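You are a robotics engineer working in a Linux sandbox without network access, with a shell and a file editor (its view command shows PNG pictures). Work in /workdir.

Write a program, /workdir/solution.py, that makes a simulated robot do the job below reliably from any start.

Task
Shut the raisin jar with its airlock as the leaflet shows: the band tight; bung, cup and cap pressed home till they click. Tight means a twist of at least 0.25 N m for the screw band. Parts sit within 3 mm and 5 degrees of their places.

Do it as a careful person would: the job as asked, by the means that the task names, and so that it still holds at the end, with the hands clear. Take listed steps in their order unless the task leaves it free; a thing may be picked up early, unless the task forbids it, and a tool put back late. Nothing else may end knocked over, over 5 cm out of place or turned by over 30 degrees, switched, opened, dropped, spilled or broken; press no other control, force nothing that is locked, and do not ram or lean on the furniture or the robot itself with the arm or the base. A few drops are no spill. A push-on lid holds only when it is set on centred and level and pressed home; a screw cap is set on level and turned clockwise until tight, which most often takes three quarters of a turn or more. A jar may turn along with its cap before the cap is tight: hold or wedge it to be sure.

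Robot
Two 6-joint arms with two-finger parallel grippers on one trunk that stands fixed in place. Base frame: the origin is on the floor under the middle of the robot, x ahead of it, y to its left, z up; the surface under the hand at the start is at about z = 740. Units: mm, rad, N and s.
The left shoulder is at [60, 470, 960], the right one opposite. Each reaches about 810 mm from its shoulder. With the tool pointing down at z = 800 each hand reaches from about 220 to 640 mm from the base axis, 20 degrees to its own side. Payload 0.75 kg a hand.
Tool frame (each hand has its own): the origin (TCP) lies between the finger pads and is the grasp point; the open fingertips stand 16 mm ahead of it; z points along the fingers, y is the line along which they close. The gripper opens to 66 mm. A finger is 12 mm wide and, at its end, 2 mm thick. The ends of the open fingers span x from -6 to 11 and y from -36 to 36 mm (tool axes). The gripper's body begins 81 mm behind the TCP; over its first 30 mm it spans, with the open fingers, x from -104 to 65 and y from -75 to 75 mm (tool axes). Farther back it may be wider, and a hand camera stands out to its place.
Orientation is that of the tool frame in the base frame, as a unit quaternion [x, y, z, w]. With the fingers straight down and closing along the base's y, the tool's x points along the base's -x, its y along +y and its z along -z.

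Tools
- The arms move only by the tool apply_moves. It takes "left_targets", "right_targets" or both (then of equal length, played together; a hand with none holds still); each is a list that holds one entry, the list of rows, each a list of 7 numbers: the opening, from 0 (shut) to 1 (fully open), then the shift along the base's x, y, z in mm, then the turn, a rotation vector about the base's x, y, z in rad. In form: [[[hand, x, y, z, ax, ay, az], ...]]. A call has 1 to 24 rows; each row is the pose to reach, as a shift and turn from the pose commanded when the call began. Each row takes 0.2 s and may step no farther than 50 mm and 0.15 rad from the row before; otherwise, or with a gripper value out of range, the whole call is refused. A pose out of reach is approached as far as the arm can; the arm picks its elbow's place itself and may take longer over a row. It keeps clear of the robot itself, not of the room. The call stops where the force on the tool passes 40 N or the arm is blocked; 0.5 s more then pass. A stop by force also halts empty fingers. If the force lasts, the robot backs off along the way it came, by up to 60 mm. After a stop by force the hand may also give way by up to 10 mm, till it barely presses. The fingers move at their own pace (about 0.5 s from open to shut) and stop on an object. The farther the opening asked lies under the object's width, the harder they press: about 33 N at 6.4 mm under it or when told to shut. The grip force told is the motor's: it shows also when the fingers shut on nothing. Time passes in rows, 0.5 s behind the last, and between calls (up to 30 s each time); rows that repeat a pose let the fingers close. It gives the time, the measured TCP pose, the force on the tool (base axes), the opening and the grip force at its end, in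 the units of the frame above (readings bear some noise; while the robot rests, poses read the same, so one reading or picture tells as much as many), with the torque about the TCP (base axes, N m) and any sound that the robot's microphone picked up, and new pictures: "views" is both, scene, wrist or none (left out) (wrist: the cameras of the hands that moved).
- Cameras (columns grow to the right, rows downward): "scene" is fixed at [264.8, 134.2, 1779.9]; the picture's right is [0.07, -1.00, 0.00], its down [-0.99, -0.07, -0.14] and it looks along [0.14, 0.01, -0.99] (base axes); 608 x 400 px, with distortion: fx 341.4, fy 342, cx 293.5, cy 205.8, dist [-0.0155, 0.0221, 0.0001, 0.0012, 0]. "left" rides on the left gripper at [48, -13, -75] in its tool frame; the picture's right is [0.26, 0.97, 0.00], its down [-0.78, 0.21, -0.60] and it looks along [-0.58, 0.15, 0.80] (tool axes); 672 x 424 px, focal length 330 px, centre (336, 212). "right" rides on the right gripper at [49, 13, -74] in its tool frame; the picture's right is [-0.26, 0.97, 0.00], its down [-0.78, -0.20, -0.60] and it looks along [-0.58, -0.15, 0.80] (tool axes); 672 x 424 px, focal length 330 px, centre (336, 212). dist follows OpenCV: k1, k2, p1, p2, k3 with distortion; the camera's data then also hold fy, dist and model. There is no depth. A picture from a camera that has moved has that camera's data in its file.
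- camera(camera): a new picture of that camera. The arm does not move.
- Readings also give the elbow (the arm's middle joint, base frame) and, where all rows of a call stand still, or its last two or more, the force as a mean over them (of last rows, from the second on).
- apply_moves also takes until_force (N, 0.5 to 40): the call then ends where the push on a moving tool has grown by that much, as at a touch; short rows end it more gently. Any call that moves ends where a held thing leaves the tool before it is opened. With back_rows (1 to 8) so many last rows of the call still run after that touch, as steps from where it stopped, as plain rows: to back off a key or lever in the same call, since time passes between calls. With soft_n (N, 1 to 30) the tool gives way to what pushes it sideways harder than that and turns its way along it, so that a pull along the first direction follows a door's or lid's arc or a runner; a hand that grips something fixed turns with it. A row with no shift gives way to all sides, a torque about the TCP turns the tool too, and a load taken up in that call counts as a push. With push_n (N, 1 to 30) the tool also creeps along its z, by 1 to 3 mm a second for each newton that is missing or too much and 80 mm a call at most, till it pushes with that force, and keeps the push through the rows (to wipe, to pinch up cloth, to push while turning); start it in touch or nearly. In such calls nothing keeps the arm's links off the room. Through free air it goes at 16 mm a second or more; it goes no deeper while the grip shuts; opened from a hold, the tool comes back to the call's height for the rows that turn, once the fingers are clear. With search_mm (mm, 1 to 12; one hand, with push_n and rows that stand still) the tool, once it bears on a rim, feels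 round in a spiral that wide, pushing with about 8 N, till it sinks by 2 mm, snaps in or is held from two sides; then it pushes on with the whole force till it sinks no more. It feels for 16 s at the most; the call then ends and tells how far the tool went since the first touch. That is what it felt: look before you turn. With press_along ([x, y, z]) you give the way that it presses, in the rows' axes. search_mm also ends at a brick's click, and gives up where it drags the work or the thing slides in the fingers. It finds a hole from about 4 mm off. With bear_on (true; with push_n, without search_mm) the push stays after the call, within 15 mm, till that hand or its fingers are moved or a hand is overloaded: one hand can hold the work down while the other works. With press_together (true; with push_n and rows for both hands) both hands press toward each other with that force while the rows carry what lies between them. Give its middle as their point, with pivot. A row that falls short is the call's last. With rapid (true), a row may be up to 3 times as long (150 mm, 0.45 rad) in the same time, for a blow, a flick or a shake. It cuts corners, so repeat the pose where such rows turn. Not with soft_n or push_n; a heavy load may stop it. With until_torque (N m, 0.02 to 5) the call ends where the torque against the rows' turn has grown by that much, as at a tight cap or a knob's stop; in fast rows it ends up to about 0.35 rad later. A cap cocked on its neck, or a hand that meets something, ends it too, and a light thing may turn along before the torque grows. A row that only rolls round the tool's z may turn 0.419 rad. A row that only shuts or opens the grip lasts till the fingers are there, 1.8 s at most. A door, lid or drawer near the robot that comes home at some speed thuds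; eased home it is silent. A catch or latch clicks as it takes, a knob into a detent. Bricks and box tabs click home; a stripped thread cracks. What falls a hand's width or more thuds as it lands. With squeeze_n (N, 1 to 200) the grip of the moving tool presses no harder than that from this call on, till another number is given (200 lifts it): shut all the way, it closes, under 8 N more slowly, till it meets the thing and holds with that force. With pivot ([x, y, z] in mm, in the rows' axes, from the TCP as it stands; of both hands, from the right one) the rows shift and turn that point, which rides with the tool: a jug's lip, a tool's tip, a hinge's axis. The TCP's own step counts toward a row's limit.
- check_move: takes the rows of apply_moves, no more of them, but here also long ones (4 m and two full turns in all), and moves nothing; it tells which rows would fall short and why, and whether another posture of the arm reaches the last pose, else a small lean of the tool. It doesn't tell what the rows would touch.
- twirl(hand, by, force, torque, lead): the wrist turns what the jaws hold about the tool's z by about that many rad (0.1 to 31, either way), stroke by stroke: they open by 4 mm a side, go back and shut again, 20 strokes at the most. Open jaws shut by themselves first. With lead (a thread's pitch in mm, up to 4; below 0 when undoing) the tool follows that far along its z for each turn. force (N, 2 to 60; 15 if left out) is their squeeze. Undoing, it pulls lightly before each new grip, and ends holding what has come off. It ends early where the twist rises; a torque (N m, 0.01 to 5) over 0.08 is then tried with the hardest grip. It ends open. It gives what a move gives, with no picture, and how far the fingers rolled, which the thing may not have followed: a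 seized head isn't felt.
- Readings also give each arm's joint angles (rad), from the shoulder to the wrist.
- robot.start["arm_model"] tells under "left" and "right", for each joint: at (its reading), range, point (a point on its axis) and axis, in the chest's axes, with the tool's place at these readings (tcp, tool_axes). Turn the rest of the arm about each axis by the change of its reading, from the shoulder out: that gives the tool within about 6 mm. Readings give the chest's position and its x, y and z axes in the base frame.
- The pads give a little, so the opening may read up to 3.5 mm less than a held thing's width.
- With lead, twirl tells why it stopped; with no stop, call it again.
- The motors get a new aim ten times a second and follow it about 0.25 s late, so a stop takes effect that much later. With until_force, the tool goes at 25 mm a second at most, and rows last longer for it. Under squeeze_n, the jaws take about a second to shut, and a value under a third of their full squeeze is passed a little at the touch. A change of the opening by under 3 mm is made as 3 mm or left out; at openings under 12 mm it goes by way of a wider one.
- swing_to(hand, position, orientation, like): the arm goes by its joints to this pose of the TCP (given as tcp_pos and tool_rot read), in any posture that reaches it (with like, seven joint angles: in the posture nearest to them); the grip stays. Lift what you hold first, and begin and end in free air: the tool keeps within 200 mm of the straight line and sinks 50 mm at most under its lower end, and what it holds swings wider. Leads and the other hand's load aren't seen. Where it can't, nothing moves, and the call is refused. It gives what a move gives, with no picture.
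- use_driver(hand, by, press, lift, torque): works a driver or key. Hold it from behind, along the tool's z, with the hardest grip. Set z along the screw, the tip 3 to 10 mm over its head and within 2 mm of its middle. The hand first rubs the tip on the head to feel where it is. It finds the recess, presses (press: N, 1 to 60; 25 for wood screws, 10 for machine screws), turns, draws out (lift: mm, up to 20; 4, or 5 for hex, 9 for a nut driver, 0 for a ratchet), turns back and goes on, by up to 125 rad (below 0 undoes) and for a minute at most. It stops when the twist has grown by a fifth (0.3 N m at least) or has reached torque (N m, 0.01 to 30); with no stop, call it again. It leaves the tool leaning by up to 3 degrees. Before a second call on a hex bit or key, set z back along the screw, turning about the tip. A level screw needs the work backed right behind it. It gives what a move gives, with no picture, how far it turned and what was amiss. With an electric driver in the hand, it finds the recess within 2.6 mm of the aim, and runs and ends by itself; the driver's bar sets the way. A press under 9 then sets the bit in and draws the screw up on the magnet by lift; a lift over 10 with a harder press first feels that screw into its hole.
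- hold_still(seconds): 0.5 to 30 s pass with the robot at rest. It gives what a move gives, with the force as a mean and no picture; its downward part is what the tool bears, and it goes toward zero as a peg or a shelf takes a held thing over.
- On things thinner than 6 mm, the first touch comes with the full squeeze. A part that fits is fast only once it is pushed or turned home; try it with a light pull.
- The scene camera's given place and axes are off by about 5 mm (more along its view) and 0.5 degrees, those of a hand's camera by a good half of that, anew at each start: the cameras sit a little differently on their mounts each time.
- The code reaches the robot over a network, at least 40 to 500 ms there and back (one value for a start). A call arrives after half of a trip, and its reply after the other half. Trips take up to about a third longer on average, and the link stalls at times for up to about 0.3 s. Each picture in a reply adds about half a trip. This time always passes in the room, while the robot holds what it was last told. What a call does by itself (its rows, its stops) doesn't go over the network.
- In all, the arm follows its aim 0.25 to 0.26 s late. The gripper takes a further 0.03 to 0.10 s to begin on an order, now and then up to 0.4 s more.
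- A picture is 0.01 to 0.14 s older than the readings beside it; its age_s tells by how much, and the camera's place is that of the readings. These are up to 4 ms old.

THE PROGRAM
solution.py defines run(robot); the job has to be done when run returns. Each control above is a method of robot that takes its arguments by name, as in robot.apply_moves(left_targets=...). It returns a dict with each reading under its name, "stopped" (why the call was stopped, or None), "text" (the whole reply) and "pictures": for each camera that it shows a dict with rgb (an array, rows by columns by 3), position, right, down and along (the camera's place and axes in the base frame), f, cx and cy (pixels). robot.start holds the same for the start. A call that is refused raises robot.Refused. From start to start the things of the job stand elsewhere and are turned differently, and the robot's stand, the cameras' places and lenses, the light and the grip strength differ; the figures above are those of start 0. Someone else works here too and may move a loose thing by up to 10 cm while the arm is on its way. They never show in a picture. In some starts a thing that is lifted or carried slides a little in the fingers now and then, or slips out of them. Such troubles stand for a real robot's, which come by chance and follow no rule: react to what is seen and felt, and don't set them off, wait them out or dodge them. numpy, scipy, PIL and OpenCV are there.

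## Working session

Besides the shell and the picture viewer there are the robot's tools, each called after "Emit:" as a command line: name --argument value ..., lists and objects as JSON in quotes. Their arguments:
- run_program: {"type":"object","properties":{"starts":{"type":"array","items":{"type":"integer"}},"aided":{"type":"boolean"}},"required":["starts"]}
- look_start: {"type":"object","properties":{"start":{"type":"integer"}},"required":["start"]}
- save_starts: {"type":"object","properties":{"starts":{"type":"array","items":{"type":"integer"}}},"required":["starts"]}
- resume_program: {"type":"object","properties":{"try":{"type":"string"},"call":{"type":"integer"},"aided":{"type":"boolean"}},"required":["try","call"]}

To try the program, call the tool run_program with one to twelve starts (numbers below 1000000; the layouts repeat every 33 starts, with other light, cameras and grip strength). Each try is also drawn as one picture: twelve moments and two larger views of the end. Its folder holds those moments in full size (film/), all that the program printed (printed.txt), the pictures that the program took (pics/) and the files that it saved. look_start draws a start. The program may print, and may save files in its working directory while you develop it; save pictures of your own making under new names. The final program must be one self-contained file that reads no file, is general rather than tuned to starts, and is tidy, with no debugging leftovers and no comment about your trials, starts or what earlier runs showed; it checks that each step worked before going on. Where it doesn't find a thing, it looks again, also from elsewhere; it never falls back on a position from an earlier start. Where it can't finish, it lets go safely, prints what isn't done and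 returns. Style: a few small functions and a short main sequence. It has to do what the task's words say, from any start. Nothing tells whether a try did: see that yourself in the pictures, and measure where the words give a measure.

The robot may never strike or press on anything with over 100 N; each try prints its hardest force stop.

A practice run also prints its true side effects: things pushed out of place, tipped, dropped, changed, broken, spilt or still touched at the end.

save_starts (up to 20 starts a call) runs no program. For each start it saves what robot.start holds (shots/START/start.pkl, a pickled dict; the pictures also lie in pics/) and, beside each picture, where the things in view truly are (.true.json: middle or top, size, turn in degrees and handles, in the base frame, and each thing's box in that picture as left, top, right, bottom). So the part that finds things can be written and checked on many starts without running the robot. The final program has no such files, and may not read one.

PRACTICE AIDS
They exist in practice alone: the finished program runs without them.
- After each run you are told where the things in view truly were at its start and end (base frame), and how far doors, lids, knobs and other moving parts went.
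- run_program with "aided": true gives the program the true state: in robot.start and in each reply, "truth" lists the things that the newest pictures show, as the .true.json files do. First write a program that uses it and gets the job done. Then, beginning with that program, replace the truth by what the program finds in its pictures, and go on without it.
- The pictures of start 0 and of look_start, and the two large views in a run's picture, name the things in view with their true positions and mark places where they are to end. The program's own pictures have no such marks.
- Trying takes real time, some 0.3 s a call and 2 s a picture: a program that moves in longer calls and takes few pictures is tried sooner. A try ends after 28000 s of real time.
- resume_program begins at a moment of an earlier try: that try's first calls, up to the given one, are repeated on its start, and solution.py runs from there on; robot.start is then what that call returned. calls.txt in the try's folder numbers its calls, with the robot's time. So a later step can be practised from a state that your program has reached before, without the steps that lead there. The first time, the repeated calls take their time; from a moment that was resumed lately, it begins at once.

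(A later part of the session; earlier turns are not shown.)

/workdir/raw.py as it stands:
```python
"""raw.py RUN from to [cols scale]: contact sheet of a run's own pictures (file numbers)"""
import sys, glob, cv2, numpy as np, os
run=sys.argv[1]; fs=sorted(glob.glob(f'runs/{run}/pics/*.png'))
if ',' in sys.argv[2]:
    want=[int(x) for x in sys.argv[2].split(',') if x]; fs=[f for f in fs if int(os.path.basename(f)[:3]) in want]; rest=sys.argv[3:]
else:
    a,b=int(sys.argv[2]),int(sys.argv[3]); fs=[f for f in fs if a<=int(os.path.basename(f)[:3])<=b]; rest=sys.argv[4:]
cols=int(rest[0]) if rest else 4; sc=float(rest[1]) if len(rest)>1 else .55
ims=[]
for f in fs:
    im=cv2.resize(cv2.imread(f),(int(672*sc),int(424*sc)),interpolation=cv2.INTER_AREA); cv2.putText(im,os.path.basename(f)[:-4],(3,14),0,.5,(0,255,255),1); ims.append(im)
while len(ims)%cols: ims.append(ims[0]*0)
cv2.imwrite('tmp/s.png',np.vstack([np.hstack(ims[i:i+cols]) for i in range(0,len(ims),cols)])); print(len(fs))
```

Emit:
run_program --starts '[1029,1030,1031,1032,1033,1034,1035,1036,1037,1038,1039,1040]' --aided false

```text
start 1029: the program ran to its end; ended at 1026 s after 643 calls; force stops 0; side effects: none; picture: runs/051_start1029/film.png
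truly, at the start (base frame, mm): raisin jar middle [486.0, 119.0, 799.0], turned -158.0 degrees; stoneware weight middle [404.0, 302.0, 752.0], turned 63.0 degrees; jar seal middle [485.0, 244.0, 745.0], turned -38.0 degrees; lid disc middle [601.0, 131.0, 750.0], turned -8.0 degrees; airlock bell middle [341.0, -88.0, 755.0], turned 160.0 degrees; screw band middle [423.0, -131.0, 750.0], turned 96.0 degrees; bored bung middle [414.0, 200.0, 749.0], turned -176.0 degrees; airlock cup middle [561.0, 17.0, 756.0], turned -28.0 degrees; vent cap middle [340.0, 58.0, 746.0], turned 57.0 degrees; dried starter pack middle [385.0, 375.0, 748.0], turned -4.0 degrees; salt pack middle [495.0, 375.0, 748.0], turned 5.0 degrees; brown mailer right inner wall middle [451.0, 479.0, 741.0], turned to -0.0 degrees (shut 90.0, open 0.0); airlock block middle [590.0, -70.0, 750.0], turned -90.0 degrees; brown mailer right wall top middle [451.0, 512.0, 741.0], turned to -0.0 degrees (shut 90.0, open 0.0); brown mailer right outer wall middle [451.0, 546.0, 741.0], turned to -0.0 degrees (shut 90.0, open 0.0); brown mailer right front ear middle [370.0, 558.0, 741.0], turned to -0.0 degrees (shut 90.0, open 0.0)
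truly, at the end (base frame, mm): raisin jar middle [484.0, 127.0, 799.0], turned 165.0 degrees; lid disc middle [484.0, 126.0, 866.0], turned -5.0 degrees; screw band middle [484.0, 127.0, 857.0], turned -116.0 degrees; bored bung middle [484.0, 126.0, 876.0], turned 124.0 degrees; airlock cup middle [484.0, 126.0, 909.0], turned -68.0 degrees; vent cap middle [484.0, 126.0, 944.0], turned 38.0 degrees; brown mailer right outer wall middle [451.0, 546.0, 741.0], turned to -0.0 degrees (shut 90.0, open 0.0); brown mailer right wall top middle [451.0, 512.0, 741.0], turned to -0.0 degrees (shut 90.0, open 0.0); brown mailer right inner wall middle [451.0, 479.0, 741.0], turned to -0.0 degrees (shut 90.0, open 0.0); dried starter pack middle [385.0, 375.0, 748.0], turned -4.0 degrees; brown mailer right back ear middle [532.0, 558.0, 741.0], turned to 0.0 degrees (shut 90.0, open 0.0); mill deck middle [540.0, -493.0, 758.0], turned -90.0 degrees; salt pack middle [495.0, 375.0, 748.0], turned 5.0 degrees; brown mailer back wall middle [533.0, 670.0, 741.0], turned to -0.0 degrees (shut 90.0, open 0.0); brown mailer right lid wing middle [614.0, 566.0, 741.0], turned to 0.0 degrees (shut 90.0, open 0.0); malt tin middle [595.0, 380.0, 748.0], turned -90.0 degrees
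truly, parts that move: brown mailer right inner wall turns from 90 (shut) to 0 (open) degrees: -0 at the start, -0 to -0 on the way, -0 at the end; brown mailer right wall top turns from 90 (shut) to 0 (open) degrees: -0 at the start, -0 to -0 on the way, -0 at the end; brown mailer right outer wall turns from 90 (shut) to 0 (open) degrees: -0 at the start, -0 to -0 on the way, -0 at the end; brown mailer right front ear turns from 90 (shut) to 0 (open) degrees: -0 at the start, -0 to -0 on the way, -0 at the end; brown mailer front wall turns from 90 (shut) to 0 (open) degrees: 0 at the start, 0 to 0 on the way, 0 at the end; brown mailer right back ear turns from 90 (shut) to 0 (open) degrees: 0 at the start, 0 to 0 on the way, 0 at the end; brown mailer back wall turns from 90 (shut) to 0 (open) degrees: -0 at the start, -0 to -0 on the way, -0 at the end; brown mailer right lid wing turns from 90 (shut) to 0 (open) degrees: 0 at the start, 0 to 0 on the way, 0 at the end
the bung is not where it seemed to be

start 1030: the program ran to its end; ended at 1105 s after 691 calls; force stops 1, the hardest at 40 N; side effects: none; picture: runs/051_start1030/film.png
truly, at the start (base frame, mm): raisin jar middle [474.0, 149.0, 799.0], turned 118.0 degrees; stoneware weight middle [534.0, 252.0, 752.0], turned -168.0 degrees; jar seal middle [611.0, 65.0, 745.0], turned -64.0 degrees; lid disc middle [356.0, 164.0, 750.0], turned 67.0 degrees; airlock bell middle [598.0, 272.0, 755.0], turned 4.0 degrees; screw band middle [500.0, -85.0, 750.0], turned 61.0 degrees; bored bung middle [423.0, -81.0, 749.0], turned -41.0 degrees; airlock cup middle [335.0, -7.0, 756.0], turned 169.0 degrees; vent cap middle [351.0, -73.0, 746.0], turned -89.0 degrees; dried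 starter pack middle [385.0, 325.0, 748.0], turned -4.0 degrees; airlock block middle [590.0, -120.0, 750.0], turned -90.0 degrees; salt pack middle [495.0, 325.0, 748.0], turned 5.0 degrees; brown mailer right inner wall middle [451.0, 429.0, 741.0], turned to -0.0 degrees (shut 90.0, open 0.0)
truly, at the end (base frame, mm): raisin jar middle [409.0, 185.0, 799.0], turned 46.0 degrees; lid disc middle [408.0, 185.0, 866.0], turned -8.0 degrees; screw band middle [409.0, 185.0, 857.0], turned -157.0 degrees; bored bung middle [408.0, 185.0, 876.0], turned -27.0 degrees; airlock cup middle [408.0, 185.0, 909.0], turned 160.0 degrees; vent cap middle [408.0, 185.0, 944.0], turned -74.0 degrees; brown mailer right outer wall middle [451.0, 496.0, 741.0], turned to -0.0 degrees (shut 90.0, open 0.0); brown mailer right wall top middle [451.0, 462.0, 741.0], turned to -0.0 degrees (shut 90.0, open 0.0); brown mailer right inner wall middle [451.0, 429.0, 741.0], turned to -0.0 degrees (shut 90.0, open 0.0); mill deck middle [540.0, -542.0, 758.0], turned -90.0 degrees; brown mailer right back ear middle [531.0, 508.0, 741.0], turned to 0.0 degrees (shut 90.0, open 0.0); dried starter pack middle [385.0, 325.0, 748.0], turned -4.0 degrees; salt pack middle [495.0, 325.0, 748.0], turned 5.0 degrees; brown mailer right lid wing middle [613.0, 516.0, 741.0], turned to 0.0 degrees (shut 90.0, open 0.0); brown mailer lid middle [613.0, 620.0, 741.0], turned to -0.0 degrees (shut 90.0, open 0.0); notched side panel middle [664.0, -552.0, 783.0], turned -90.0 degrees
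truly, parts that move: brown mailer right inner wall turns from 90 (shut) to 0 (open) degrees: -0 at the start, -0 to -0 on the way, -0 at the end; brown mailer right front ear turns from 90 (shut) to 0 (open) degrees: -0 at the start, -0 to -0 on the way, -0 at the end; brown mailer front wall turns from 90 (shut) to 0 (open) degrees: 0 at the start, 0 to 0 on the way, 0 at the end; brown mailer right outer wall turns from 90 (shut) to 0 (open) degrees: -0 at the start, -0 to -0 on the way, -0 at the end; brown mailer right wall top turns from 90 (shut) to 0 (open) degrees: -0 at the start, -0 to -0 on the way, -0 at the end; brown mailer left front ear turns from 90 (shut) to 0 (open) degrees: -0 at the start, -0 to -0 on the way, -0 at the end; brown mailer right back ear turns from 90 (shut) to 0 (open) degrees: 0 at the start, 0 to 0 on the way, 0 at the end; brown mailer right lid wing turns from 90 (shut) to 0 (open) degrees: 0 at the start, 0 to 0 on the way, 0 at the end
stopped in row 2 (left hand): the force on the tool passed its limit at 40 N (the readings are from after the stop)

start 1031: the program ran to its end; ended at 1151 s after 712 calls; force stops 0; side effects: none; picture: runs/051_start1031/film.png
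truly, at the start (base frame, mm): raisin jar middle [625.0, 129.0, 799.0], turned -92.0 degrees; stoneware weight middle [606.0, 13.0, 752.0], turned 5.0 degrees; jar seal middle [395.0, 220.0, 745.0], turned 35.0 degrees; lid disc middle [513.0, 160.0, 750.0], turned -9.0 degrees; airlock bell middle [433.0, -180.0, 755.0], turned 61.0 degrees; screw band middle [511.0, -129.0, 750.0], turned -83.0 degrees; bored bung middle [412.0, -51.0, 749.0], turned -133.0 degrees; airlock cup middle [524.0, 22.0, 756.0], turned 97.0 degrees; vent cap middle [349.0, -138.0, 746.0], turned 78.0 degrees; dried starter pack middle [385.0, 325.0, 748.0], turned -4.0 degrees; salt pack middle [495.0, 325.0, 748.0], turned 5.0 degrees; malt tin middle [595.0, 330.0, 748.0], turned -90.0 degrees; brown mailer right inner wall middle [451.0, 429.0, 741.0], turned to -0.0 degrees (shut 90.0, open 0.0); brown mailer right wall top middle [451.0, 462.0, 741.0], turned to -0.0 degrees (shut 90.0, open 0.0); brown mailer right outer wall middle [451.0, 496.0, 741.0], turned to -0.0 degrees (shut 90.0, open 0.0); brown mailer right front ear middle [370.0, 508.0, 741.0], turned to -0.0 degrees (shut 90.0, open 0.0)
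truly, at the end (base frame, mm): raisin jar middle [342.0, 105.0, 799.0], turned -155.0 degrees; lid disc middle [342.0, 106.0, 866.0], turned -95.0 degrees; screw band middle [342.0, 105.0, 857.0], turned 116.0 degrees; bored bung middle [342.0, 105.0, 876.0], turned -118.0 degrees; airlock cup middle [342.0, 105.0, 909.0], turned 72.0 degrees; vent cap middle [342.0, 105.0, 944.0], turned -27.0 degrees; brown mailer right front ear middle [370.0, 508.0, 741.0], turned to -0.0 degrees (shut 90.0, open 0.0); brown mailer front wall middle [369.0, 620.0, 741.0], turned to 0.0 degrees (shut 90.0, open 0.0); brown mailer middle [451.0, 620.0, 741.0], turned -90.0 degrees; brown mailer right outer wall middle [451.0, 496.0, 741.0], turned to -0.0 degrees (shut 90.0, open 0.0); brown mailer right wall top middle [451.0, 462.0, 741.0], turned to -0.0 degrees (shut 90.0, open 0.0); brown mailer right inner wall middle [451.0, 429.0, 741.0], turned to -0.0 degrees (shut 90.0, open 0.0); mill deck middle [540.0, -542.0, 758.0], turned -90.0 degrees; brown mailer right back ear middle [531.0, 508.0, 741.0], turned to 0.0 degrees (shut 90.0, open 0.0); brown mailer back wall middle [533.0, 620.0, 741.0], turned to -0.0 degrees (shut 90.0, open 0.0); dried starter pack middle [385.0, 325.0, 748.0], turned -4.0 degrees
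truly, parts that move: brown mailer right inner wall turns from 90 (shut) to 0 (open) degrees: -0 at the start, -0 to -0 on the way, -0 at the end; brown mailer right wall top turns from 90 (shut) to 0 (open) degrees: -0 at the start, -0 to -0 on the way, -0 at the end; brown mailer right outer wall turns from 90 (shut) to 0 (open) degrees: -0 at the start, -0 to -0 on the way, -0 at the end; brown mailer right front ear turns from 90 (shut) to 0 (open) degrees: -0 at the start, -0 to -0 on the way, -0 at the end; brown mailer front wall turns from 90 (shut) to 0 (open) degrees: 0 at the start, 0 to 0 on the way, 0 at the end; brown mailer right back ear turns from 90 (shut) to 0 (open) degrees: 0 at the start, 0 to 0 on the way, 0 at the end; brown mailer left front ear turns from 90 (shut) to 0 (open) degrees: -0 at the start, -0 to -0 on the way, -0 at the end; brown mailer right lid wing turns from 90 (shut) to 0 (open) degrees: 0 at the start, 0 to 0 on the way, 0 at the end
the disc is not where it seemed to be

start 1032: the program ran to its end; ended at 1684 s after 840 calls; force stops 0; side effects: none; picture: runs/051_start1032/film.png
truly, at the start (base frame, mm): raisin jar middle [436.0, -159.0, 799.0], turned 73.0 degrees; stoneware weight middle [495.0, -33.0, 752.0], turned -13.0 degrees; jar seal middle [300.0, 8.0, 745.0], turned -87.0 degrees; lid disc middle [548.0, -103.0, 750.0], turned 2.0 degrees; airlock bell middle [375.0, -334.0, 755.0], turned 55.0 degrees; screw band middle [337.0, -167.0, 750.0], turned -175.0 degrees; bored bung middle [555.0, -242.0, 749.0], turned 54.0 degrees; airlock cup middle [487.0, 58.0, 756.0], turned -18.0 degrees; vent cap middle [237.0, -89.0, 746.0], turned 64.0 degrees; salt pack middle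 [395.0, 175.0, 748.0], turned 5.0 degrees; dried starter pack middle [285.0, 175.0, 748.0], turned -4.0 degrees; malt tin middle [495.0, 180.0, 748.0], turned -90.0 degrees; brown mailer right inner wall middle [351.0, 279.0, 741.0], turned to -0.0 degrees (shut 90.0, open 0.0); airlock block middle [490.0, -270.0, 750.0], turned -90.0 degrees; brown mailer right wall top middle [351.0, 312.0, 741.0], turned to -0.0 degrees (shut 90.0, open 0.0); brown mailer right outer wall middle [351.0, 346.0, 741.0], turned to -0.0 degrees (shut 90.0, open 0.0)
truly, at the end (base frame, mm): raisin jar middle [425.0, -164.0, 799.0], turned 37.0 degrees; lid disc middle [425.0, -164.0, 866.0], turned -95.0 degrees; airlock bell middle [426.0, -163.0, 928.0], turned 5.0 degrees; screw band middle [425.0, -164.0, 857.0], turned 58.0 degrees; bored bung middle [425.0, -164.0, 876.0], turned 119.0 degrees; airlock cup middle [425.0, -164.0, 909.0], turned 118.0 degrees; vent cap middle [425.0, -164.0, 944.0], turned -33.0 degrees; brown mailer left front ear middle [270.0, 582.0, 741.0], turned to -0.0 degrees (shut 90.0, open 0.0); brown mailer left outer wall middle [351.0, 594.0, 741.0], turned to -0.0 degrees (shut 90.0, open 0.0); brown mailer front wall middle [269.0, 470.0, 741.0], turned to 0.0 degrees (shut 90.0, open 0.0); brown mailer middle [351.0, 470.0, 741.0], turned -90.0 degrees; brown mailer left inner wall middle [351.0, 661.0, 741.0], turned to -0.0 degrees (shut 90.0, open 0.0); brown mailer left back ear middle [432.0, 582.0, 741.0], turned to 0.0 degrees (shut 90.0, open 0.0); brown mailer back wall middle [433.0, 470.0, 741.0], turned to -0.0 degrees (shut 90.0, open 0.0); brown mailer right front ear middle [270.0, 358.0, 741.0], turned to -0.0 degrees (shut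 90.0, open 0.0); brown mailer left lid wing middle [513.0, 574.0, 741.0], turned to 0.0 degrees (shut 90.0, open 0.0)
truly, parts that move: brown mailer right inner wall turns from 90 (shut) to 0 (open) degrees: -0 at the start, -0 to -0 on the way, -0 at the end; brown mailer right wall top turns from 90 (shut) to 0 (open) degrees: -0 at the start, -0 to -0 on the way, -0 at the end; brown mailer right outer wall turns from 90 (shut) to 0 (open) degrees: -0 at the start, -0 to -0 on the way, -0 at the end; brown mailer left front ear turns from 90 (shut) to 0 (open) degrees: -0 at the start, -0 to -0 on the way, -0 at the end; brown mailer left outer wall turns from 90 (shut) to 0 (open) degrees: -0 at the start, -0 to -0 on the way, -0 at the end; brown mailer front wall turns from 90 (shut) to 0 (open) degrees: 0 at the start, 0 to 0 on the way, 0 at the end; brown mailer left inner wall turns from 90 (shut) to 0 (open) degrees: -0 at the start, -0 to -0 on the way, -0 at the end; brown mailer left back ear turns from 90 (shut) to 0 (open) degrees: 0 at the start, 0 to 0 on the way, 0 at the end

start 1033: the program ran to its end; ended at 1109 s after 676 calls; force stops 0; side effects: none; picture: runs/051_start1033/film.png
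truly, at the start (base frame, mm): raisin jar middle [395.0, -172.0, 799.0], turned 60.0 degrees; stoneware weight middle [288.0, -137.0, 752.0], turned -28.0 degrees; jar seal middle [479.0, -4.0, 745.0], turned 12.0 degrees; lid disc middle [297.0, 12.0, 750.0], turned 105.0 degrees; airlock bell middle [529.0, 111.0, 755.0], turned 22.0 degrees; screw band middle [344.0, -292.0, 750.0], turned -49.0 degrees; bored bung middle [423.0, -75.0, 749.0], turned 83.0 degrees; airlock cup middle [461.0, -295.0, 756.0], turned -77.0 degrees; vent cap middle [623.0, -83.0, 746.0], turned 78.0 degrees; dried starter pack middle [335.0, 175.0, 748.0], turned -4.0 degrees; salt pack middle [445.0, 175.0, 748.0], turned 5.0 degrees; airlock block middle [540.0, -270.0, 750.0], turned -90.0 degrees; brown mailer right inner wall middle [401.0, 279.0, 741.0], turned to -0.0 degrees (shut 90.0, open 0.0); malt tin middle [545.0, 180.0, 748.0], turned -90.0 degrees; brown mailer right wall top middle [401.0, 312.0, 741.0], turned to -0.0 degrees (shut 90.0, open 0.0); brown mailer right outer wall middle [401.0, 346.0, 741.0], turned to -0.0 degrees (shut 90.0, open 0.0)
truly, at the end (base frame, mm): raisin jar middle [391.0, -208.0, 799.0], turned -71.0 degrees; lid disc middle [391.0, -207.0, 866.0], turned -44.0 degrees; airlock bell middle [391.0, -209.0, 928.0], turned -13.0 degrees; screw band middle [391.0, -208.0, 857.0], turned 166.0 degrees; vent cap middle [391.0, -207.0, 944.0], turned -87.0 degrees; brown mailer left front ear middle [320.0, 582.0, 741.0], turned to -0.0 degrees (shut 90.0, open 0.0); brown mailer front wall middle [319.0, 470.0, 741.0], turned to 0.0 degrees (shut 90.0, open 0.0); brown mailer left outer wall middle [401.0, 594.0, 741.0], turned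 to -0.0 degrees (shut 90.0, open 0.0); brown mailer left wall top middle [401.0, 628.0, 741.0], turned to -0.0 degrees (shut 90.0, open 0.0); brown mailer middle [401.0, 470.0, 741.0], turned -90.0 degrees; brown mailer left inner wall middle [401.0, 661.0, 741.0], turned to -0.0 degrees (shut 90.0, open 0.0); brown mailer left back ear middle [482.0, 582.0, 741.0], turned to 0.0 degrees (shut 90.0, open 0.0); brown mailer right front ear middle [320.0, 358.0, 741.0], turned to -0.0 degrees (shut 90.0, open 0.0); brown mailer back wall middle [483.0, 470.0, 741.0], turned to -0.0 degrees (shut 90.0, open 0.0); mill deck middle [490.0, -693.0, 758.0], turned -90.0 degrees; brown mailer right outer wall middle [401.0, 346.0, 741.0], turned to -0.0 degrees (shut 90.0, open 0.0)
truly, parts that move: brown mailer right inner wall turns from 90 (shut) to 0 (open) degrees: -0 at the start, -0 to -0 on the way, -0 at the end; brown mailer right wall top turns from 90 (shut) to 0 (open) degrees: -0 at the start, -0 to -0 on the way, -0 at the end; brown mailer right outer wall turns from 90 (shut) to 0 (open) degrees: -0 at the start, -0 to -0 on the way, -0 at the end; brown mailer left front ear turns from 90 (shut) to 0 (open) degrees: -0 at the start, -0 to -0 on the way, -0 at the end; brown mailer front wall turns from 90 (shut) to 0 (open) degrees: 0 at the start, 0 to 0 on the way, 0 at the end; brown mailer left outer wall turns from 90 (shut) to 0 (open) degrees: -0 at the start, -0 to -0 on the way, -0 at the end; brown mailer left wall top turns from 90 (shut) to 0 (open) degrees: -0 at the start, -0 to -0 on the way, -0 at the end; brown mailer left inner wall turns from 90 (shut) to 0 (open) degrees: -0 at the start, -0 to -0 on the way, -0 at the end

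start 1034: the program ran to its end; ended at 1295 s after 715 calls; force stops 0; side effects: none; picture: runs/051_start1034/film.png
truly, at the start (base frame, mm): raisin jar middle [503.0, 31.0, 799.0], turned -77.0 degrees; stoneware weight middle [406.0, 170.0, 752.0], turned 98.0 degrees; jar seal middle [549.0, 134.0, 745.0], turned -131.0 degrees; lid disc middle [657.0, 95.0, 750.0], turned -1.0 degrees; airlock bell middle [508.0, 233.0, 755.0], turned -96.0 degrees; screw band middle [469.0, -118.0, 750.0], turned 35.0 degrees; bored bung middle [347.0, 51.0, 749.0], turned -13.0 degrees; airlock cup middle [346.0, -63.0, 756.0], turned -52.0 degrees; vent cap middle [320.0, -160.0, 746.0], turned 105.0 degrees; dried starter pack middle [385.0, 325.0, 748.0], turned -4.0 degrees; airlock block middle [590.0, -120.0, 750.0], turned -90.0 degrees; salt pack middle [495.0, 325.0, 748.0], turned 5.0 degrees; brown mailer right inner wall middle [451.0, 429.0, 741.0], turned to -0.0 degrees (shut 90.0, open 0.0); malt tin middle [595.0, 330.0, 748.0], turned -90.0 degrees; brown mailer right wall top middle [451.0, 462.0, 741.0], turned to -0.0 degrees (shut 90.0, open 0.0); brown mailer right front ear middle [370.0, 508.0, 741.0], turned to -0.0 degrees (shut 90.0, open 0.0)
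truly, at the end (base frame, mm): raisin jar middle [329.0, 80.0, 799.0], turned -172.0 degrees; lid disc middle [329.0, 80.0, 866.0], turned -142.0 degrees; screw band middle [329.0, 80.0, 857.0], turned 104.0 degrees; bored bung middle [329.0, 80.0, 876.0], turned -9.0 degrees; airlock cup middle [329.0, 80.0, 909.0], turned -155.0 degrees; vent cap middle [329.0, 80.0, 944.0], turned -59.0 degrees; brown mailer right front ear middle [370.0, 508.0, 741.0], turned to -0.0 degrees (shut 90.0, open 0.0); brown mailer front wall middle [369.0, 620.0, 741.0], turned to 0.0 degrees (shut 90.0, open 0.0); brown mailer right outer wall middle [451.0, 496.0, 741.0], turned to -0.0 degrees (shut 90.0, open 0.0); brown mailer middle [451.0, 620.0, 741.0], turned -90.0 degrees; brown mailer right wall top middle [451.0, 462.0, 741.0], turned to -0.0 degrees (shut 90.0, open 0.0); brown mailer left front ear middle [370.0, 732.0, 741.0], turned to -0.0 degrees (shut 90.0, open 0.0); brown mailer right inner wall middle [451.0, 429.0, 741.0], turned to -0.0 degrees (shut 90.0, open 0.0); mill deck middle [540.0, -543.0, 758.0], turned -90.0 degrees; brown mailer right back ear middle [532.0, 508.0, 741.0], turned to 0.0 degrees (shut 90.0, open 0.0); dried starter pack middle [385.0, 325.0, 748.0], turned -4.0 degrees
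truly, parts that move: brown mailer right inner wall turns from 90 (shut) to 0 (open) degrees: -0 at the start, -0 to -0 on the way, -0 at the end; brown mailer right wall top turns from 90 (shut) to 0 (open) degrees: -0 at the start, -0 to -0 on the way, -0 at the end; brown mailer right front ear turns from 90 (shut) to 0 (open) degrees: -0 at the start, -0 to -0 on the way, -0 at the end; brown mailer front wall turns from 90 (shut) to 0 (open) degrees: 0 at the start, 0 to 0 on the way, 0 at the end; brown mailer right outer wall turns from 90 (shut) to 0 (open) degrees: -0 at the start, -0 to -0 on the way, -0 at the end; brown mailer left front ear turns from 90 (shut) to 0 (open) degrees: -0 at the start, -0 to -0 on the way, -0 at the end; brown mailer right back ear turns from 90 (shut) to 0 (open) degrees: 0 at the start, 0 to 0 on the way, 0 at the end; brown mailer right lid wing turns from 90 (shut) to 0 (open) degrees: 0 at the start, 0 to 0 on the way, 0 at the end

start 1035: the program ran to its end; ended at 1093 s after 667 calls; force stops 0; side effects: none; picture: runs/051_start1035/film.png
truly, at the start (base frame, mm): raisin jar middle [424.0, -1.0, 799.0], turned 37.0 degrees; stoneware weight middle [320.0, 12.0, 752.0], turned 163.0 degrees; jar seal middle [310.0, -72.0, 745.0], turned 122.0 degrees; lid disc middle [272.0, 111.0, 750.0], turned 76.0 degrees; airlock bell middle [587.0, -122.0, 755.0], turned 51.0 degrees; screw band middle [403.0, -275.0, 750.0], turned -150.0 degrees; bored bung middle [523.0, -100.0, 749.0], turned -137.0 degrees; airlock cup middle [270.0, -173.0, 756.0], turned -101.0 degrees; vent cap middle [404.0, -182.0, 746.0], turned -173.0 degrees; dried starter pack middle [285.0, 225.0, 748.0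], turned -4.0 degrees; salt pack middle [395.0, 225.0, 748.0], turned 5.0 degrees; malt tin middle [495.0, 230.0, 748.0], turned -90.0 degrees; brown mailer right inner wall middle [351.0, 329.0, 741.0], turned to -0.0 degrees (shut 90.0, open 0.0); brown mailer right wall top middle [351.0, 362.0, 741.0], turned to -0.0 degrees (shut 90.0, open 0.0); airlock block middle [490.0, -220.0, 750.0], turned -90.0 degrees; brown mailer right outer wall middle [351.0, 396.0, 741.0], turned to -0.0 degrees (shut 90.0, open 0.0)
truly, at the end (base frame, mm): raisin jar middle [321.0, -82.0, 799.0], turned -20.0 degrees; lid disc middle [321.0, -82.0, 866.0], turned 3.0 degrees; screw band middle [321.0, -82.0, 857.0], turned -61.0 degrees; bored bung middle [321.0, -82.0, 876.0], turned -90.0 degrees; airlock cup middle [321.0, -82.0, 909.0], turned -79.0 degrees; vent cap middle [321.0, -82.0, 944.0], turned -158.0 degrees; brown mailer front wall middle [269.0, 520.0, 741.0], turned to 0.0 degrees (shut 90.0, open 0.0); brown mailer middle [351.0, 520.0, 741.0], turned -90.0 degrees; brown mailer left front ear middle [270.0, 632.0, 741.0], turned to -0.0 degrees (shut 90.0, open 0.0); brown mailer left outer wall middle [351.0, 644.0, 741.0], turned to -0.0 degrees (shut 90.0, open 0.0); brown mailer left wall top middle [351.0, 678.0, 741.0], turned to -0.0 degrees (shut 90.0, open 0.0); mill deck middle [440.0, -643.0, 758.0], turned -90.0 degrees; brown mailer back wall middle [433.0, 520.0, 741.0], turned to -0.0 degrees (shut 90.0, open 0.0); brown mailer right front ear middle [270.0, 408.0, 741.0], turned to -0.0 degrees (shut 90.0, open 0.0); brown mailer left back ear middle [432.0, 632.0, 741.0], turned to 0.0 degrees (shut 90.0, open 0.0); brown mailer left inner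 wall middle [351.0, 711.0, 741.0], turned to -0.0 degrees (shut 90.0, open 0.0)
truly, parts that move: brown mailer right inner wall turns from 90 (shut) to 0 (open) degrees: -0 at the start, -0 to -0 on the way, -0 at the end; brown mailer right wall top turns from 90 (shut) to 0 (open) degrees: -0 at the start, -0 to -0 on the way, -0 at the end; brown mailer right outer wall turns from 90 (shut) to 0 (open) degrees: -0 at the start, -0 to -0 on the way, -0 at the end; brown mailer front wall turns from 90 (shut) to 0 (open) degrees: 0 at the start, 0 to 0 on the way, 0 at the end; brown mailer left front ear turns from 90 (shut) to 0 (open) degrees: -0 at the start, -0 to -0 on the way, -0 at the end; brown mailer left outer wall turns from 90 (shut) to 0 (open) degrees: -0 at the start, -0 to -0 on the way, -0 at the end; brown mailer left wall top turns from 90 (shut) to 0 (open) degrees: -0 at the start, -0 to -0 on the way, -0 at the end; brown mailer back wall turns from 90 (shut) to 0 (open) degrees: -0 at the start, -0 to -0 on the way, -0 at the end

start 1036: the program ran to its end; ended at 988 s after 600 calls; force stops 0; side effects: none; picture: runs/051_start1036/film.png
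truly, at the start (base frame, mm): raisin jar middle [395.0, 4.0, 799.0], turned -149.0 degrees; stoneware weight middle [290.0, 19.0, 752.0], turned 7.0 degrees; jar seal middle [296.0, 132.0, 745.0], turned -46.0 degrees; lid disc middle [515.0, 130.0, 750.0], turned 47.0 degrees; airlock bell middle [358.0, 247.0, 755.0], turned -129.0 degrees; screw band middle [406.0, -141.0, 750.0], turned -160.0 degrees; bored bung middle [314.0, 204.0, 749.0], turned -167.0 degrees; airlock cup middle [570.0, -3.0, 756.0], turned 65.0 degrees; vent cap middle [213.0, 34.0, 746.0], turned 145.0 degrees; airlock block middle [490.0, -120.0, 750.0], turned -90.0 degrees; dried starter pack middle [285.0, 325.0, 748.0], turned -4.0 degrees; salt pack middle [395.0, 325.0, 748.0], turned 5.0 degrees; malt tin middle [495.0, 330.0, 748.0], turned -90.0 degrees; brown mailer right inner wall middle [351.0, 429.0, 741.0], turned to -0.0 degrees (shut 90.0, open 0.0); brown mailer right wall top middle [351.0, 462.0, 741.0], turned to -0.0 degrees (shut 90.0, open 0.0); brown mailer right outer wall middle [351.0, 496.0, 741.0], turned to -0.0 degrees (shut 90.0, open 0.0)
truly, at the end (base frame, mm): raisin jar middle [371.0, 95.0, 799.0], turned -173.0 degrees; lid disc middle [371.0, 96.0, 866.0], turned 9.0 degrees; screw band middle [371.0, 95.0, 857.0], turned 4.0 degrees; bored bung middle [371.0, 96.0, 876.0], turned -109.0 degrees; airlock cup middle [371.0, 96.0, 909.0], turned -161.0 degrees; vent cap middle [371.0, 96.0, 944.0], turned -77.0 degrees; brown mailer right front ear middle [270.0, 508.0, 741.0], turned to -0.0 degrees (shut 90.0, open 0.0); brown mailer front wall middle [269.0, 620.0, 741.0], turned to 0.0 degrees (shut 90.0, open 0.0); brown mailer middle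 [351.0, 620.0, 741.0], turned -90.0 degrees; brown mailer right outer wall middle [351.0, 496.0, 741.0], turned to -0.0 degrees (shut 90.0, open 0.0); mill deck middle [440.0, -543.0, 758.0], turned -90.0 degrees; brown mailer right wall top middle [351.0, 462.0, 741.0], turned to -0.0 degrees (shut 90.0, open 0.0); brown mailer right inner wall middle [351.0, 429.0, 741.0], turned to -0.0 degrees (shut 90.0, open 0.0); brown mailer right back ear middle [432.0, 508.0, 741.0], turned to 0.0 degrees (shut 90.0, open 0.0); brown mailer back wall middle [433.0, 620.0, 741.0], turned to -0.0 degrees (shut 90.0, open 0.0); brown mailer left front ear middle [270.0, 732.0, 741.0], turned to -0.0 degrees (shut 90.0, open 0.0)
truly, parts that move: brown mailer right inner wall turns from 90 (shut) to 0 (open) degrees: -0 at the start, -0 to -0 on the way, -0 at the end; brown mailer right wall top turns from 90 (shut) to 0 (open) degrees: -0 at the start, -0 to -0 on the way, -0 at the end; brown mailer right outer wall turns from 90 (shut) to 0 (open) degrees: -0 at the start, -0 to -0 on the way, -0 at the end; brown mailer right front ear turns from 90 (shut) to 0 (open) degrees: -0 at the start, -0 to -0 on the way, -0 at the end; brown mailer front wall turns from 90 (shut) to 0 (open) degrees: 0 at the start, 0 to 0 on the way, 0 at the end; brown mailer right back ear turns from 90 (shut) to 0 (open) degrees: 0 at the start, 0 to 0 on the way, 0 at the end; brown mailer back wall turns from 90 (shut) to 0 (open) degrees: -0 at the start, -0 to -0 on the way, -0 at the end; brown mailer left front ear turns from 90 (shut) to 0 (open) degrees: -0 at the start, -0 to -0 on the way, -0 at the end
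the weight is not where it seemed to be

start 1037: the program ran to its end; ended at 1191 s after 659 calls; force stops 0; side effects: none; picture: runs/051_start1037/film.png
truly, at the start (base frame, mm): raisin jar middle [402.0, 22.0, 799.0], turned 103.0 degrees; stoneware weight middle [463.0, -76.0, 752.0], turned -139.0 degrees; jar seal middle [620.0, 162.0, 745.0], turned -106.0 degrees; lid disc middle [277.0, 34.0, 750.0], turned -70.0 degrees; airlock bell middle [446.0, -152.0, 755.0], turned -66.0 degrees; screw band middle [330.0, -204.0, 750.0], turned 115.0 degrees; bored bung middle [354.0, 205.0, 749.0], turned 87.0 degrees; airlock cup middle [619.0, -157.0, 756.0], turned 176.0 degrees; vent cap middle [606.0, -42.0, 746.0], turned -149.0 degrees; dried starter pack middle [335.0, 275.0, 748.0], turned -4.0 degrees; salt pack middle [445.0, 275.0, 748.0], turned 5.0 degrees; brown mailer right inner wall middle [401.0, 379.0, 741.0], turned to -0.0 degrees (shut 90.0, open 0.0); malt tin middle [545.0, 280.0, 748.0], turned -90.0 degrees; brown mailer right wall top middle [401.0, 412.0, 741.0], turned to -0.0 degrees (shut 90.0, open 0.0); brown mailer right outer wall middle [401.0, 446.0, 741.0], turned to -0.0 degrees (shut 90.0, open 0.0); brown mailer right front ear middle [320.0, 458.0, 741.0], turned to -0.0 degrees (shut 90.0, open 0.0)
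truly, at the end (base frame, mm): raisin jar middle [308.0, -79.0, 799.0], turned 36.0 degrees; lid disc middle [308.0, -79.0, 866.0], turned -69.0 degrees; screw band middle [308.0, -79.0, 857.0], turned -128.0 degrees; bored bung middle [308.0, -79.0, 876.0], turned 101.0 degrees; airlock cup middle [308.0, -79.0, 909.0], turned -94.0 degrees; vent cap middle [308.0, -79.0, 944.0], turned -137.0 degrees; brown mailer front wall middle [319.0, 570.0, 741.0], turned to 0.0 degrees (shut 90.0, open 0.0); brown mailer right front ear middle [320.0, 458.0, 741.0], turned to -0.0 degrees (shut 90.0, open 0.0); brown mailer middle [401.0, 570.0, 741.0], turned -90.0 degrees; brown mailer left front ear middle [320.0, 683.0, 741.0], turned to -0.0 degrees (shut 90.0, open 0.0); brown mailer right outer wall middle [401.0, 446.0, 741.0], turned to -0.0 degrees (shut 90.0, open 0.0); brown mailer left outer wall middle [401.0, 694.0, 741.0], turned to -0.0 degrees (shut 90.0, open 0.0); mill deck middle [490.0, -592.0, 758.0], turned -90.0 degrees; brown mailer right wall top middle [401.0, 412.0, 741.0], turned to -0.0 degrees (shut 90.0, open 0.0); brown mailer back wall middle [483.0, 570.0, 741.0], turned to -0.0 degrees (shut 90.0, open 0.0); brown mailer left wall top middle [401.0, 728.0, 741.0], turned to -0.0 degrees (shut 90.0, open 0.0)
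truly, parts that move: brown mailer right inner wall turns from 90 (shut) to 0 (open) degrees: -0 at the start, -0 to -0 on the way, -0 at the end; brown mailer right wall top turns from 90 (shut) to 0 (open) degrees: -0 at the start, -0 to -0 on the way, -0 at the end; brown mailer right outer wall turns from 90 (shut) to 0 (open) degrees: -0 at the start, -0 to -0 on the way, -0 at the end; brown mailer right front ear turns from 90 (shut) to 0 (open) degrees: -0 at the start, -0 to -0 on the way, -0 at the end; brown mailer front wall turns from 90 (shut) to 0 (open) degrees: 0 at the start, 0 to 0 on the way, 0 at the end; brown mailer left front ear turns from 90 (shut) to 0 (open) degrees: -0 at the start, -0 to -0 on the way, -0 at the end; brown mailer left outer wall turns from 90 (shut) to 0 (open) degrees: -0 at the start, -0 to -0 on the way, -0 at the end; brown mailer back wall turns from 90 (shut) to 0 (open) degrees: -0 at the start, -0 to -0 on the way, -0 at the end

start 1038: the program ran to its end; ended at 1274 s after 676 calls; force stops 0; side effects: none; picture: runs/051_start1038/film.png
truly, at the start (base frame, mm): raisin jar middle [538.0, -164.0, 799.0], turned 128.0 degrees; stoneware weight middle [438.0, 7.0, 752.0], turned 175.0 degrees; jar seal middle [359.0, -265.0, 745.0], turned 10.0 degrees; lid disc middle [620.0, 53.0, 750.0], turned 23.0 degrees; airlock bell middle [483.0, -75.0, 755.0], turned -98.0 degrees; screw band middle [478.0, -318.0, 750.0], turned 66.0 degrees; bored bung middle [442.0, -145.0, 749.0], turned 69.0 degrees; airlock cup middle [674.0, -59.0, 756.0], turned 85.0 degrees; vent cap middle [364.0, -84.0, 746.0], turned 26.0 degrees; airlock block middle [590.0, -270.0, 750.0], turned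 -90.0 degrees; dried starter pack middle [385.0, 175.0, 748.0], turned -4.0 degrees; salt pack middle [495.0, 175.0, 748.0], turned 5.0 degrees; mill deck middle [540.0, -693.0, 758.0], turned -90.0 degrees; deck rest middle [540.0, -693.0, 746.0], turned -90.0 degrees; brown mailer right inner wall middle [451.0, 279.0, 741.0], turned to -0.0 degrees (shut 90.0, open 0.0); notched side panel middle [664.0, -702.0, 783.0], turned -90.0 degrees
truly, at the end (base frame, mm): raisin jar middle [442.0, -175.0, 799.0], turned 72.0 degrees; lid disc middle [442.0, -175.0, 866.0], turned -55.0 degrees; screw band middle [442.0, -175.0, 857.0], turned -63.0 degrees; vent cap middle [442.0, -175.0, 945.0], turned 69.0 degrees; brown mailer left front ear middle [370.0, 582.0, 741.0], turned to -0.0 degrees (shut 90.0, open 0.0); brown mailer front wall middle [369.0, 470.0, 741.0], turned to 0.0 degrees (shut 90.0, open 0.0); brown mailer left outer wall middle [451.0, 594.0, 741.0], turned to -0.0 degrees (shut 90.0, open 0.0); brown mailer left wall top middle [451.0, 628.0, 741.0], turned to -0.0 degrees (shut 90.0, open 0.0); brown mailer middle [451.0, 470.0, 741.0], turned -90.0 degrees; brown mailer left inner wall middle [451.0, 661.0, 741.0], turned to -0.0 degrees (shut 90.0, open 0.0); brown mailer right front ear middle [370.0, 358.0, 741.0], turned to -0.0 degrees (shut 90.0, open 0.0); brown mailer left back ear middle [532.0, 582.0, 741.0], turned to 0.0 degrees (shut 90.0, open 0.0); brown mailer back wall middle [533.0, 470.0, 741.0], turned to -0.0 degrees (shut 90.0, open 0.0); brown mailer right outer wall middle [451.0, 346.0, 741.0], turned to -0.0 degrees (shut 90.0, open 0.0); mill deck middle [540.0, -693.0, 758.0], turned -90.0 degrees; brown mailer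 right wall top middle [451.0, 312.0, 741.0], turned to -0.0 degrees (shut 90.0, open 0.0)
truly, parts that move: brown mailer right inner wall turns from 90 (shut) to 0 (open) degrees: -0 at the start, -0 to -0 on the way, -0 at the end; brown mailer left front ear turns from 90 (shut) to 0 (open) degrees: -0 at the start, -0 to -0 on the way, -0 at the end; brown mailer front wall turns from 90 (shut) to 0 (open) degrees: 0 at the start, 0 to 0 on the way, 0 at the end; brown mailer left outer wall turns from 90 (shut) to 0 (open) degrees: -0 at the start, -0 to -0 on the way, -0 at the end; brown mailer left wall top turns from 90 (shut) to 0 (open) degrees: -0 at the start, -0 to -0 on the way, -0 at the end; brown mailer left inner wall turns from 90 (shut) to 0 (open) degrees: -0 at the start, -0 to -0 on the way, -0 at the end; brown mailer right front ear turns from 90 (shut) to 0 (open) degrees: -0 at the start, -0 to -0 on the way, -0 at the end; brown mailer right wall top turns from 90 (shut) to 0 (open) degrees: -0 at the start, -0 to -0 on the way, -0 at the end
the jar is no longer there

start 1039: the program ran to its end; ended at 1388 s after 852 calls; force stops 0; side effects: none; picture: runs/051_start1039/film.png
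truly, at the start (base frame, mm): raisin jar middle [505.0, -5.0, 799.0], turned -139.0 degrees; stoneware weight middle [336.0, 86.0, 752.0], turned -34.0 degrees; jar seal middle [244.0, 112.0, 745.0], turned 26.0 degrees; lid disc middle [378.0, 249.0, 750.0], turned 80.0 degrees; airlock bell middle [518.0, -192.0, 755.0], turned -120.0 degrees; screw band middle [389.0, -58.0, 750.0], turned 27.0 degrees; bored bung middle [314.0, -205.0, 749.0], turned 103.0 degrees; airlock cup middle [415.0, 158.0, 756.0], turned 2.0 degrees; vent cap middle [254.0, -7.0, 746.0], turned 118.0 degrees; airlock block middle [490.0, -120.0, 750.0], turned -90.0 degrees; dried starter pack middle [285.0, 325.0, 748.0], turned -4.0 degrees; salt pack middle [395.0, 325.0, 748.0], turned 5.0 degrees; mill deck middle [440.0, -543.0, 758.0], turned -90.0 degrees; deck rest middle [440.0, -543.0, 746.0], turned -90.0 degrees
truly, at the end (base frame, mm): raisin jar middle [322.0, 82.0, 799.0], turned 166.0 degrees; lid disc middle [323.0, 81.0, 866.0], turned 63.0 degrees; screw band middle [322.0, 82.0, 857.0], turned 56.0 degrees; bored bung middle [323.0, 81.0, 876.0], turned -43.0 degrees; airlock cup middle [323.0, 81.0, 909.0], turned 116.0 degrees; vent cap middle [323.0, 81.0, 944.0], turned -139.0 degrees; brown mailer right front ear middle [270.0, 508.0, 741.0], turned to -0.0 degrees (shut 90.0, open 0.0); brown mailer right outer wall middle [351.0, 496.0, 741.0], turned to -0.0 degrees (shut 90.0, open 0.0); brown mailer front wall middle [269.0, 620.0, 741.0], turned to 0.0 degrees (shut 90.0, open 0.0); brown mailer middle [351.0, 620.0, 741.0], turned -90.0 degrees; brown mailer right wall top middle [351.0, 462.0, 741.0], turned to -0.0 degrees (shut 90.0, open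 0.0); mill deck middle [440.0, -543.0, 758.0], turned -90.0 degrees; brown mailer right inner wall middle [351.0, 429.0, 741.0], turned to -0.0 degrees (shut 90.0, open 0.0); brown mailer right back ear middle [432.0, 508.0, 741.0], turned to 0.0 degrees (shut 90.0, open 0.0); brown mailer back wall middle [433.0, 620.0, 741.0], turned to -0.0 degrees (shut 90.0, open 0.0); brown mailer left front ear middle [270.0, 732.0, 741.0], turned to -0.0 degrees (shut 90.0, open 0.0)
truly, parts that move: brown mailer right front ear turns from 90 (shut) to 0 (open) degrees: -0 at the start, -0 to -0 on the way, -0 at the end; brown mailer right outer wall turns from 90 (shut) to 0 (open) degrees: -0 at the start, -0 to -0 on the way, -0 at the end; brown mailer front wall turns from 90 (shut) to 0 (open) degrees: 0 at the start, 0 to 0 on the way, 0 at the end; brown mailer right wall top turns from 90 (shut) to 0 (open) degrees: -0 at the start, -0 to -0 on the way, -0 at the end; brown mailer right inner wall turns from 90 (shut) to 0 (open) degrees: -0 at the start, -0 to -0 on the way, -0 at the end; brown mailer right back ear turns from 90 (shut) to 0 (open) degrees: 0 at the start, 0 to 0 on the way, 0 at the end; brown mailer back wall turns from 90 (shut) to 0 (open) degrees: -0 at the start, -0 to -0 on the way, -0 at the end; brown mailer right lid wing turns from 90 (shut) to 0 (open) degrees: 0 at the start, 0 to 0 on the way, 0 at the end

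start 1040: the program ran to its end; ended at 1054 s after 578 calls; force stops 0; side effects: none; picture: runs/051_start1040/film.png
truly, at the start (base frame, mm): raisin jar middle [510.0, 123.0, 799.0], turned -22.0 degrees; stoneware weight middle [522.0, -131.0, 752.0], turned -39.0 degrees; jar seal middle [344.0, -152.0, 745.0], turned 86.0 degrees; lid disc middle [450.0, -32.0, 750.0], turned 133.0 degrees; airlock bell middle [457.0, -147.0, 755.0], turned -6.0 degrees; screw band middle [363.0, -72.0, 750.0], turned 91.0 degrees; bored bung middle [356.0, 14.0, 749.0], turned 21.0 degrees; airlock cup middle [338.0, -212.0, 756.0], turned -14.0 degrees; vent cap middle [368.0, 116.0, 746.0], turned 116.0 degrees; dried starter pack middle [285.0, 225.0, 748.0], turned -4.0 degrees; airlock block middle [490.0, -220.0, 750.0], turned -90.0 degrees; salt pack middle [395.0, 225.0, 748.0], turned 5.0 degrees; brown mailer right inner wall middle [351.0, 329.0, 741.0], turned to -0.0 degrees (shut 90.0, open 0.0); malt tin middle [495.0, 230.0, 748.0], turned -90.0 degrees; brown mailer right wall top middle [351.0, 362.0, 741.0], turned to -0.0 degrees (shut 90.0, open 0.0); brown mailer right outer wall middle [351.0, 396.0, 741.0], turned to -0.0 degrees (shut 90.0, open 0.0)
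truly, at the end (base frame, mm): raisin jar middle [334.0, 120.0, 799.0], turned -58.0 degrees; lid disc middle [335.0, 120.0, 866.0], turned 94.0 degrees; screw band middle [334.0, 120.0, 857.0], turned -118.0 degrees; bored bung middle [335.0, 120.0, 876.0], turned 180.0 degrees; airlock cup middle [335.0, 120.0, 909.0], turned -113.0 degrees; vent cap middle [335.0, 120.0, 944.0], turned 111.0 degrees; brown mailer front wall middle [269.0, 520.0, 741.0], turned to 0.0 degrees (shut 90.0, open 0.0); brown mailer middle [351.0, 520.0, 741.0], turned -90.0 degrees; brown mailer left front ear middle [270.0, 632.0, 741.0], turned to -0.0 degrees (shut 90.0, open 0.0); brown mailer left outer wall middle [351.0, 644.0, 741.0], turned to -0.0 degrees (shut 90.0, open 0.0); mill deck middle [440.0, -643.0, 758.0], turned -90.0 degrees; brown mailer back wall middle [433.0, 520.0, 741.0], turned to -0.0 degrees (shut 90.0, open 0.0); brown mailer left back ear middle [432.0, 632.0, 741.0], turned to 0.0 degrees (shut 90.0, open 0.0); brown mailer right front ear middle [270.0, 408.0, 741.0], turned to -0.0 degrees (shut 90.0, open 0.0); brown mailer right outer wall middle [351.0, 396.0, 741.0], turned to -0.0 degrees (shut 90.0, open 0.0); brown mailer right back ear middle [432.0, 408.0, 741.0], turned to 0.0 degrees (shut 90.0, open 0.0)
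truly, parts that move: brown mailer right inner wall turns from 90 (shut) to 0 (open) degrees: -0 at the start, -0 to -0 on the way, -0 at the end; brown mailer right wall top turns from 90 (shut) to 0 (open) degrees: -0 at the start, -0 to -0 on the way, -0 at the end; brown mailer right outer wall turns from 90 (shut) to 0 (open) degrees: -0 at the start, -0 to -0 on the way, -0 at the end; brown mailer front wall turns from 90 (shut) to 0 (open) degrees: 0 at the start, 0 to 0 on the way, 0 at the end; brown mailer left front ear turns from 90 (shut) to 0 (open) degrees: -0 at the start, -0 to -0 on the way, -0 at the end; brown mailer left outer wall turns from 90 (shut) to 0 (open) degrees: -0 at the start, -0 to -0 on the way, -0 at the end; brown mailer left wall top turns from 90 (shut) to 0 (open) degrees: -0 at the start, -0 to -0 on the way, -0 at the end; brown mailer back wall turns from 90 (shut) to 0 (open) degrees: -0 at the start, -0 to -0 on the way, -0 at the end
```

```bash
cd /workdir; ls runs/051_start1038/pics/*.png | xargs -n1 basename | sed 's/.png//' | tail -22 | tr '\n' ' '; tail -32 runs/051_start1038/calls.txt | tr '\n' ';'; python3 raw.py 051_start1038 640 730 4 .5; cat runs/051_start1030/printed.txt; ls runs/051_start1030/pics/*.png | xargs -n1 basename | sed 's/.png//' | tr '\n' ' '
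```

```text
631_scene 636_right 638_right 641_right 646_right 648_right 652_right 659_right 665_scene 670_right 673_scene 678_right 680_right 683_right 688_right 692_right 695_right 701_right 707_scene 712_right 715_right 717_right 645 1219.1 s camera;646 1221.7 s apply_moves;647 1223.0 s apply_moves;648 1224.2 s apply_moves;649 1225.5 s apply_moves;650 1226.6 s apply_moves;651 1226.9 s camera;652 1229.5 s apply_moves;653 1231.5 s apply_moves;654 1236.2 s apply_moves;655 1237.3 s swing_to;656 1237.7 s camera;657 1239.8 s apply_moves;658 1244.5 s apply_moves;659 1245.8 s apply_moves;660 1247.8 s apply_moves;661 1248.2 s camera;662 1250.4 s apply_moves;663 1252.4 s apply_moves;664 1252.8 s camera;665 1254.5 s apply_moves;666 1254.8 s camera;667 1256.3 s apply_moves;668 1257.6 s apply_moves;669 1258.7 s apply_moves;670 1260.7 s apply_moves;671 1262.4 s apply_moves;672 1264.1 s apply_moves;673 1266.3 s apply_moves;674 1268.0 s apply_moves;675 1272.7 s apply_moves;676 1273.8 s swing_to;19
stopped in row 2 (left hand): the force on the tool passed its limit at 40 N (the readings are from after the stop)
000_left 000_right 000_scene 002_left 004_right 005_scene 006_scene 011_left 013_left 017_left 032_scene 033_scene 038_left 040_left 044_left 049_left 055_left 060_left 065_left 070_left 075_left 085_left 092_scene 098_left 102_scene 108_left 112_left 121_left 141_scene 147_left 149_left 151_left 159_left 164_left 169_left 173_left 176_left 180_left 185_left 191_scene 196_left 197_left 200_left 206_left 218_left 222_scene 227_left 231_left 233_left 236_left 241_left 246_left 251_left 256_scene 261_left 263_left 269_left 280_left 284_scene 289_right 291_right 296_right 312_scene 317_left 320_left 323_left 329_left 334_left 338_left 341_left 345_left 349_left 358_left 366_scene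 371_left 373_left 378_left 398_left 401_left 406_left 418_left 420_left 423_left 428_left 443_left 446_left 448_left 453_left 463_left 465_left 467_left 473_left 483_scene 488_left 491_left 494_left 499_left 501_left 504_left 510_left 515_scene 520_left 523_left 526_left 536_scene 542_left 545_left 547_left 552_left 562_left 565_left 567_left 573_left 581_scene 586_left 589_left 592_left 605_scene 610_left 614_left 616_left 626_scene 631_left 634_left 637_left 641_left 646_left 650_left 658_left 664_scene 669_left 672_scene 677_left 680_left 683_left 688_left 691_left 696_left 700_left 705_left 709_left 715_left 720_scene 725_left 729_left 731_left 
```

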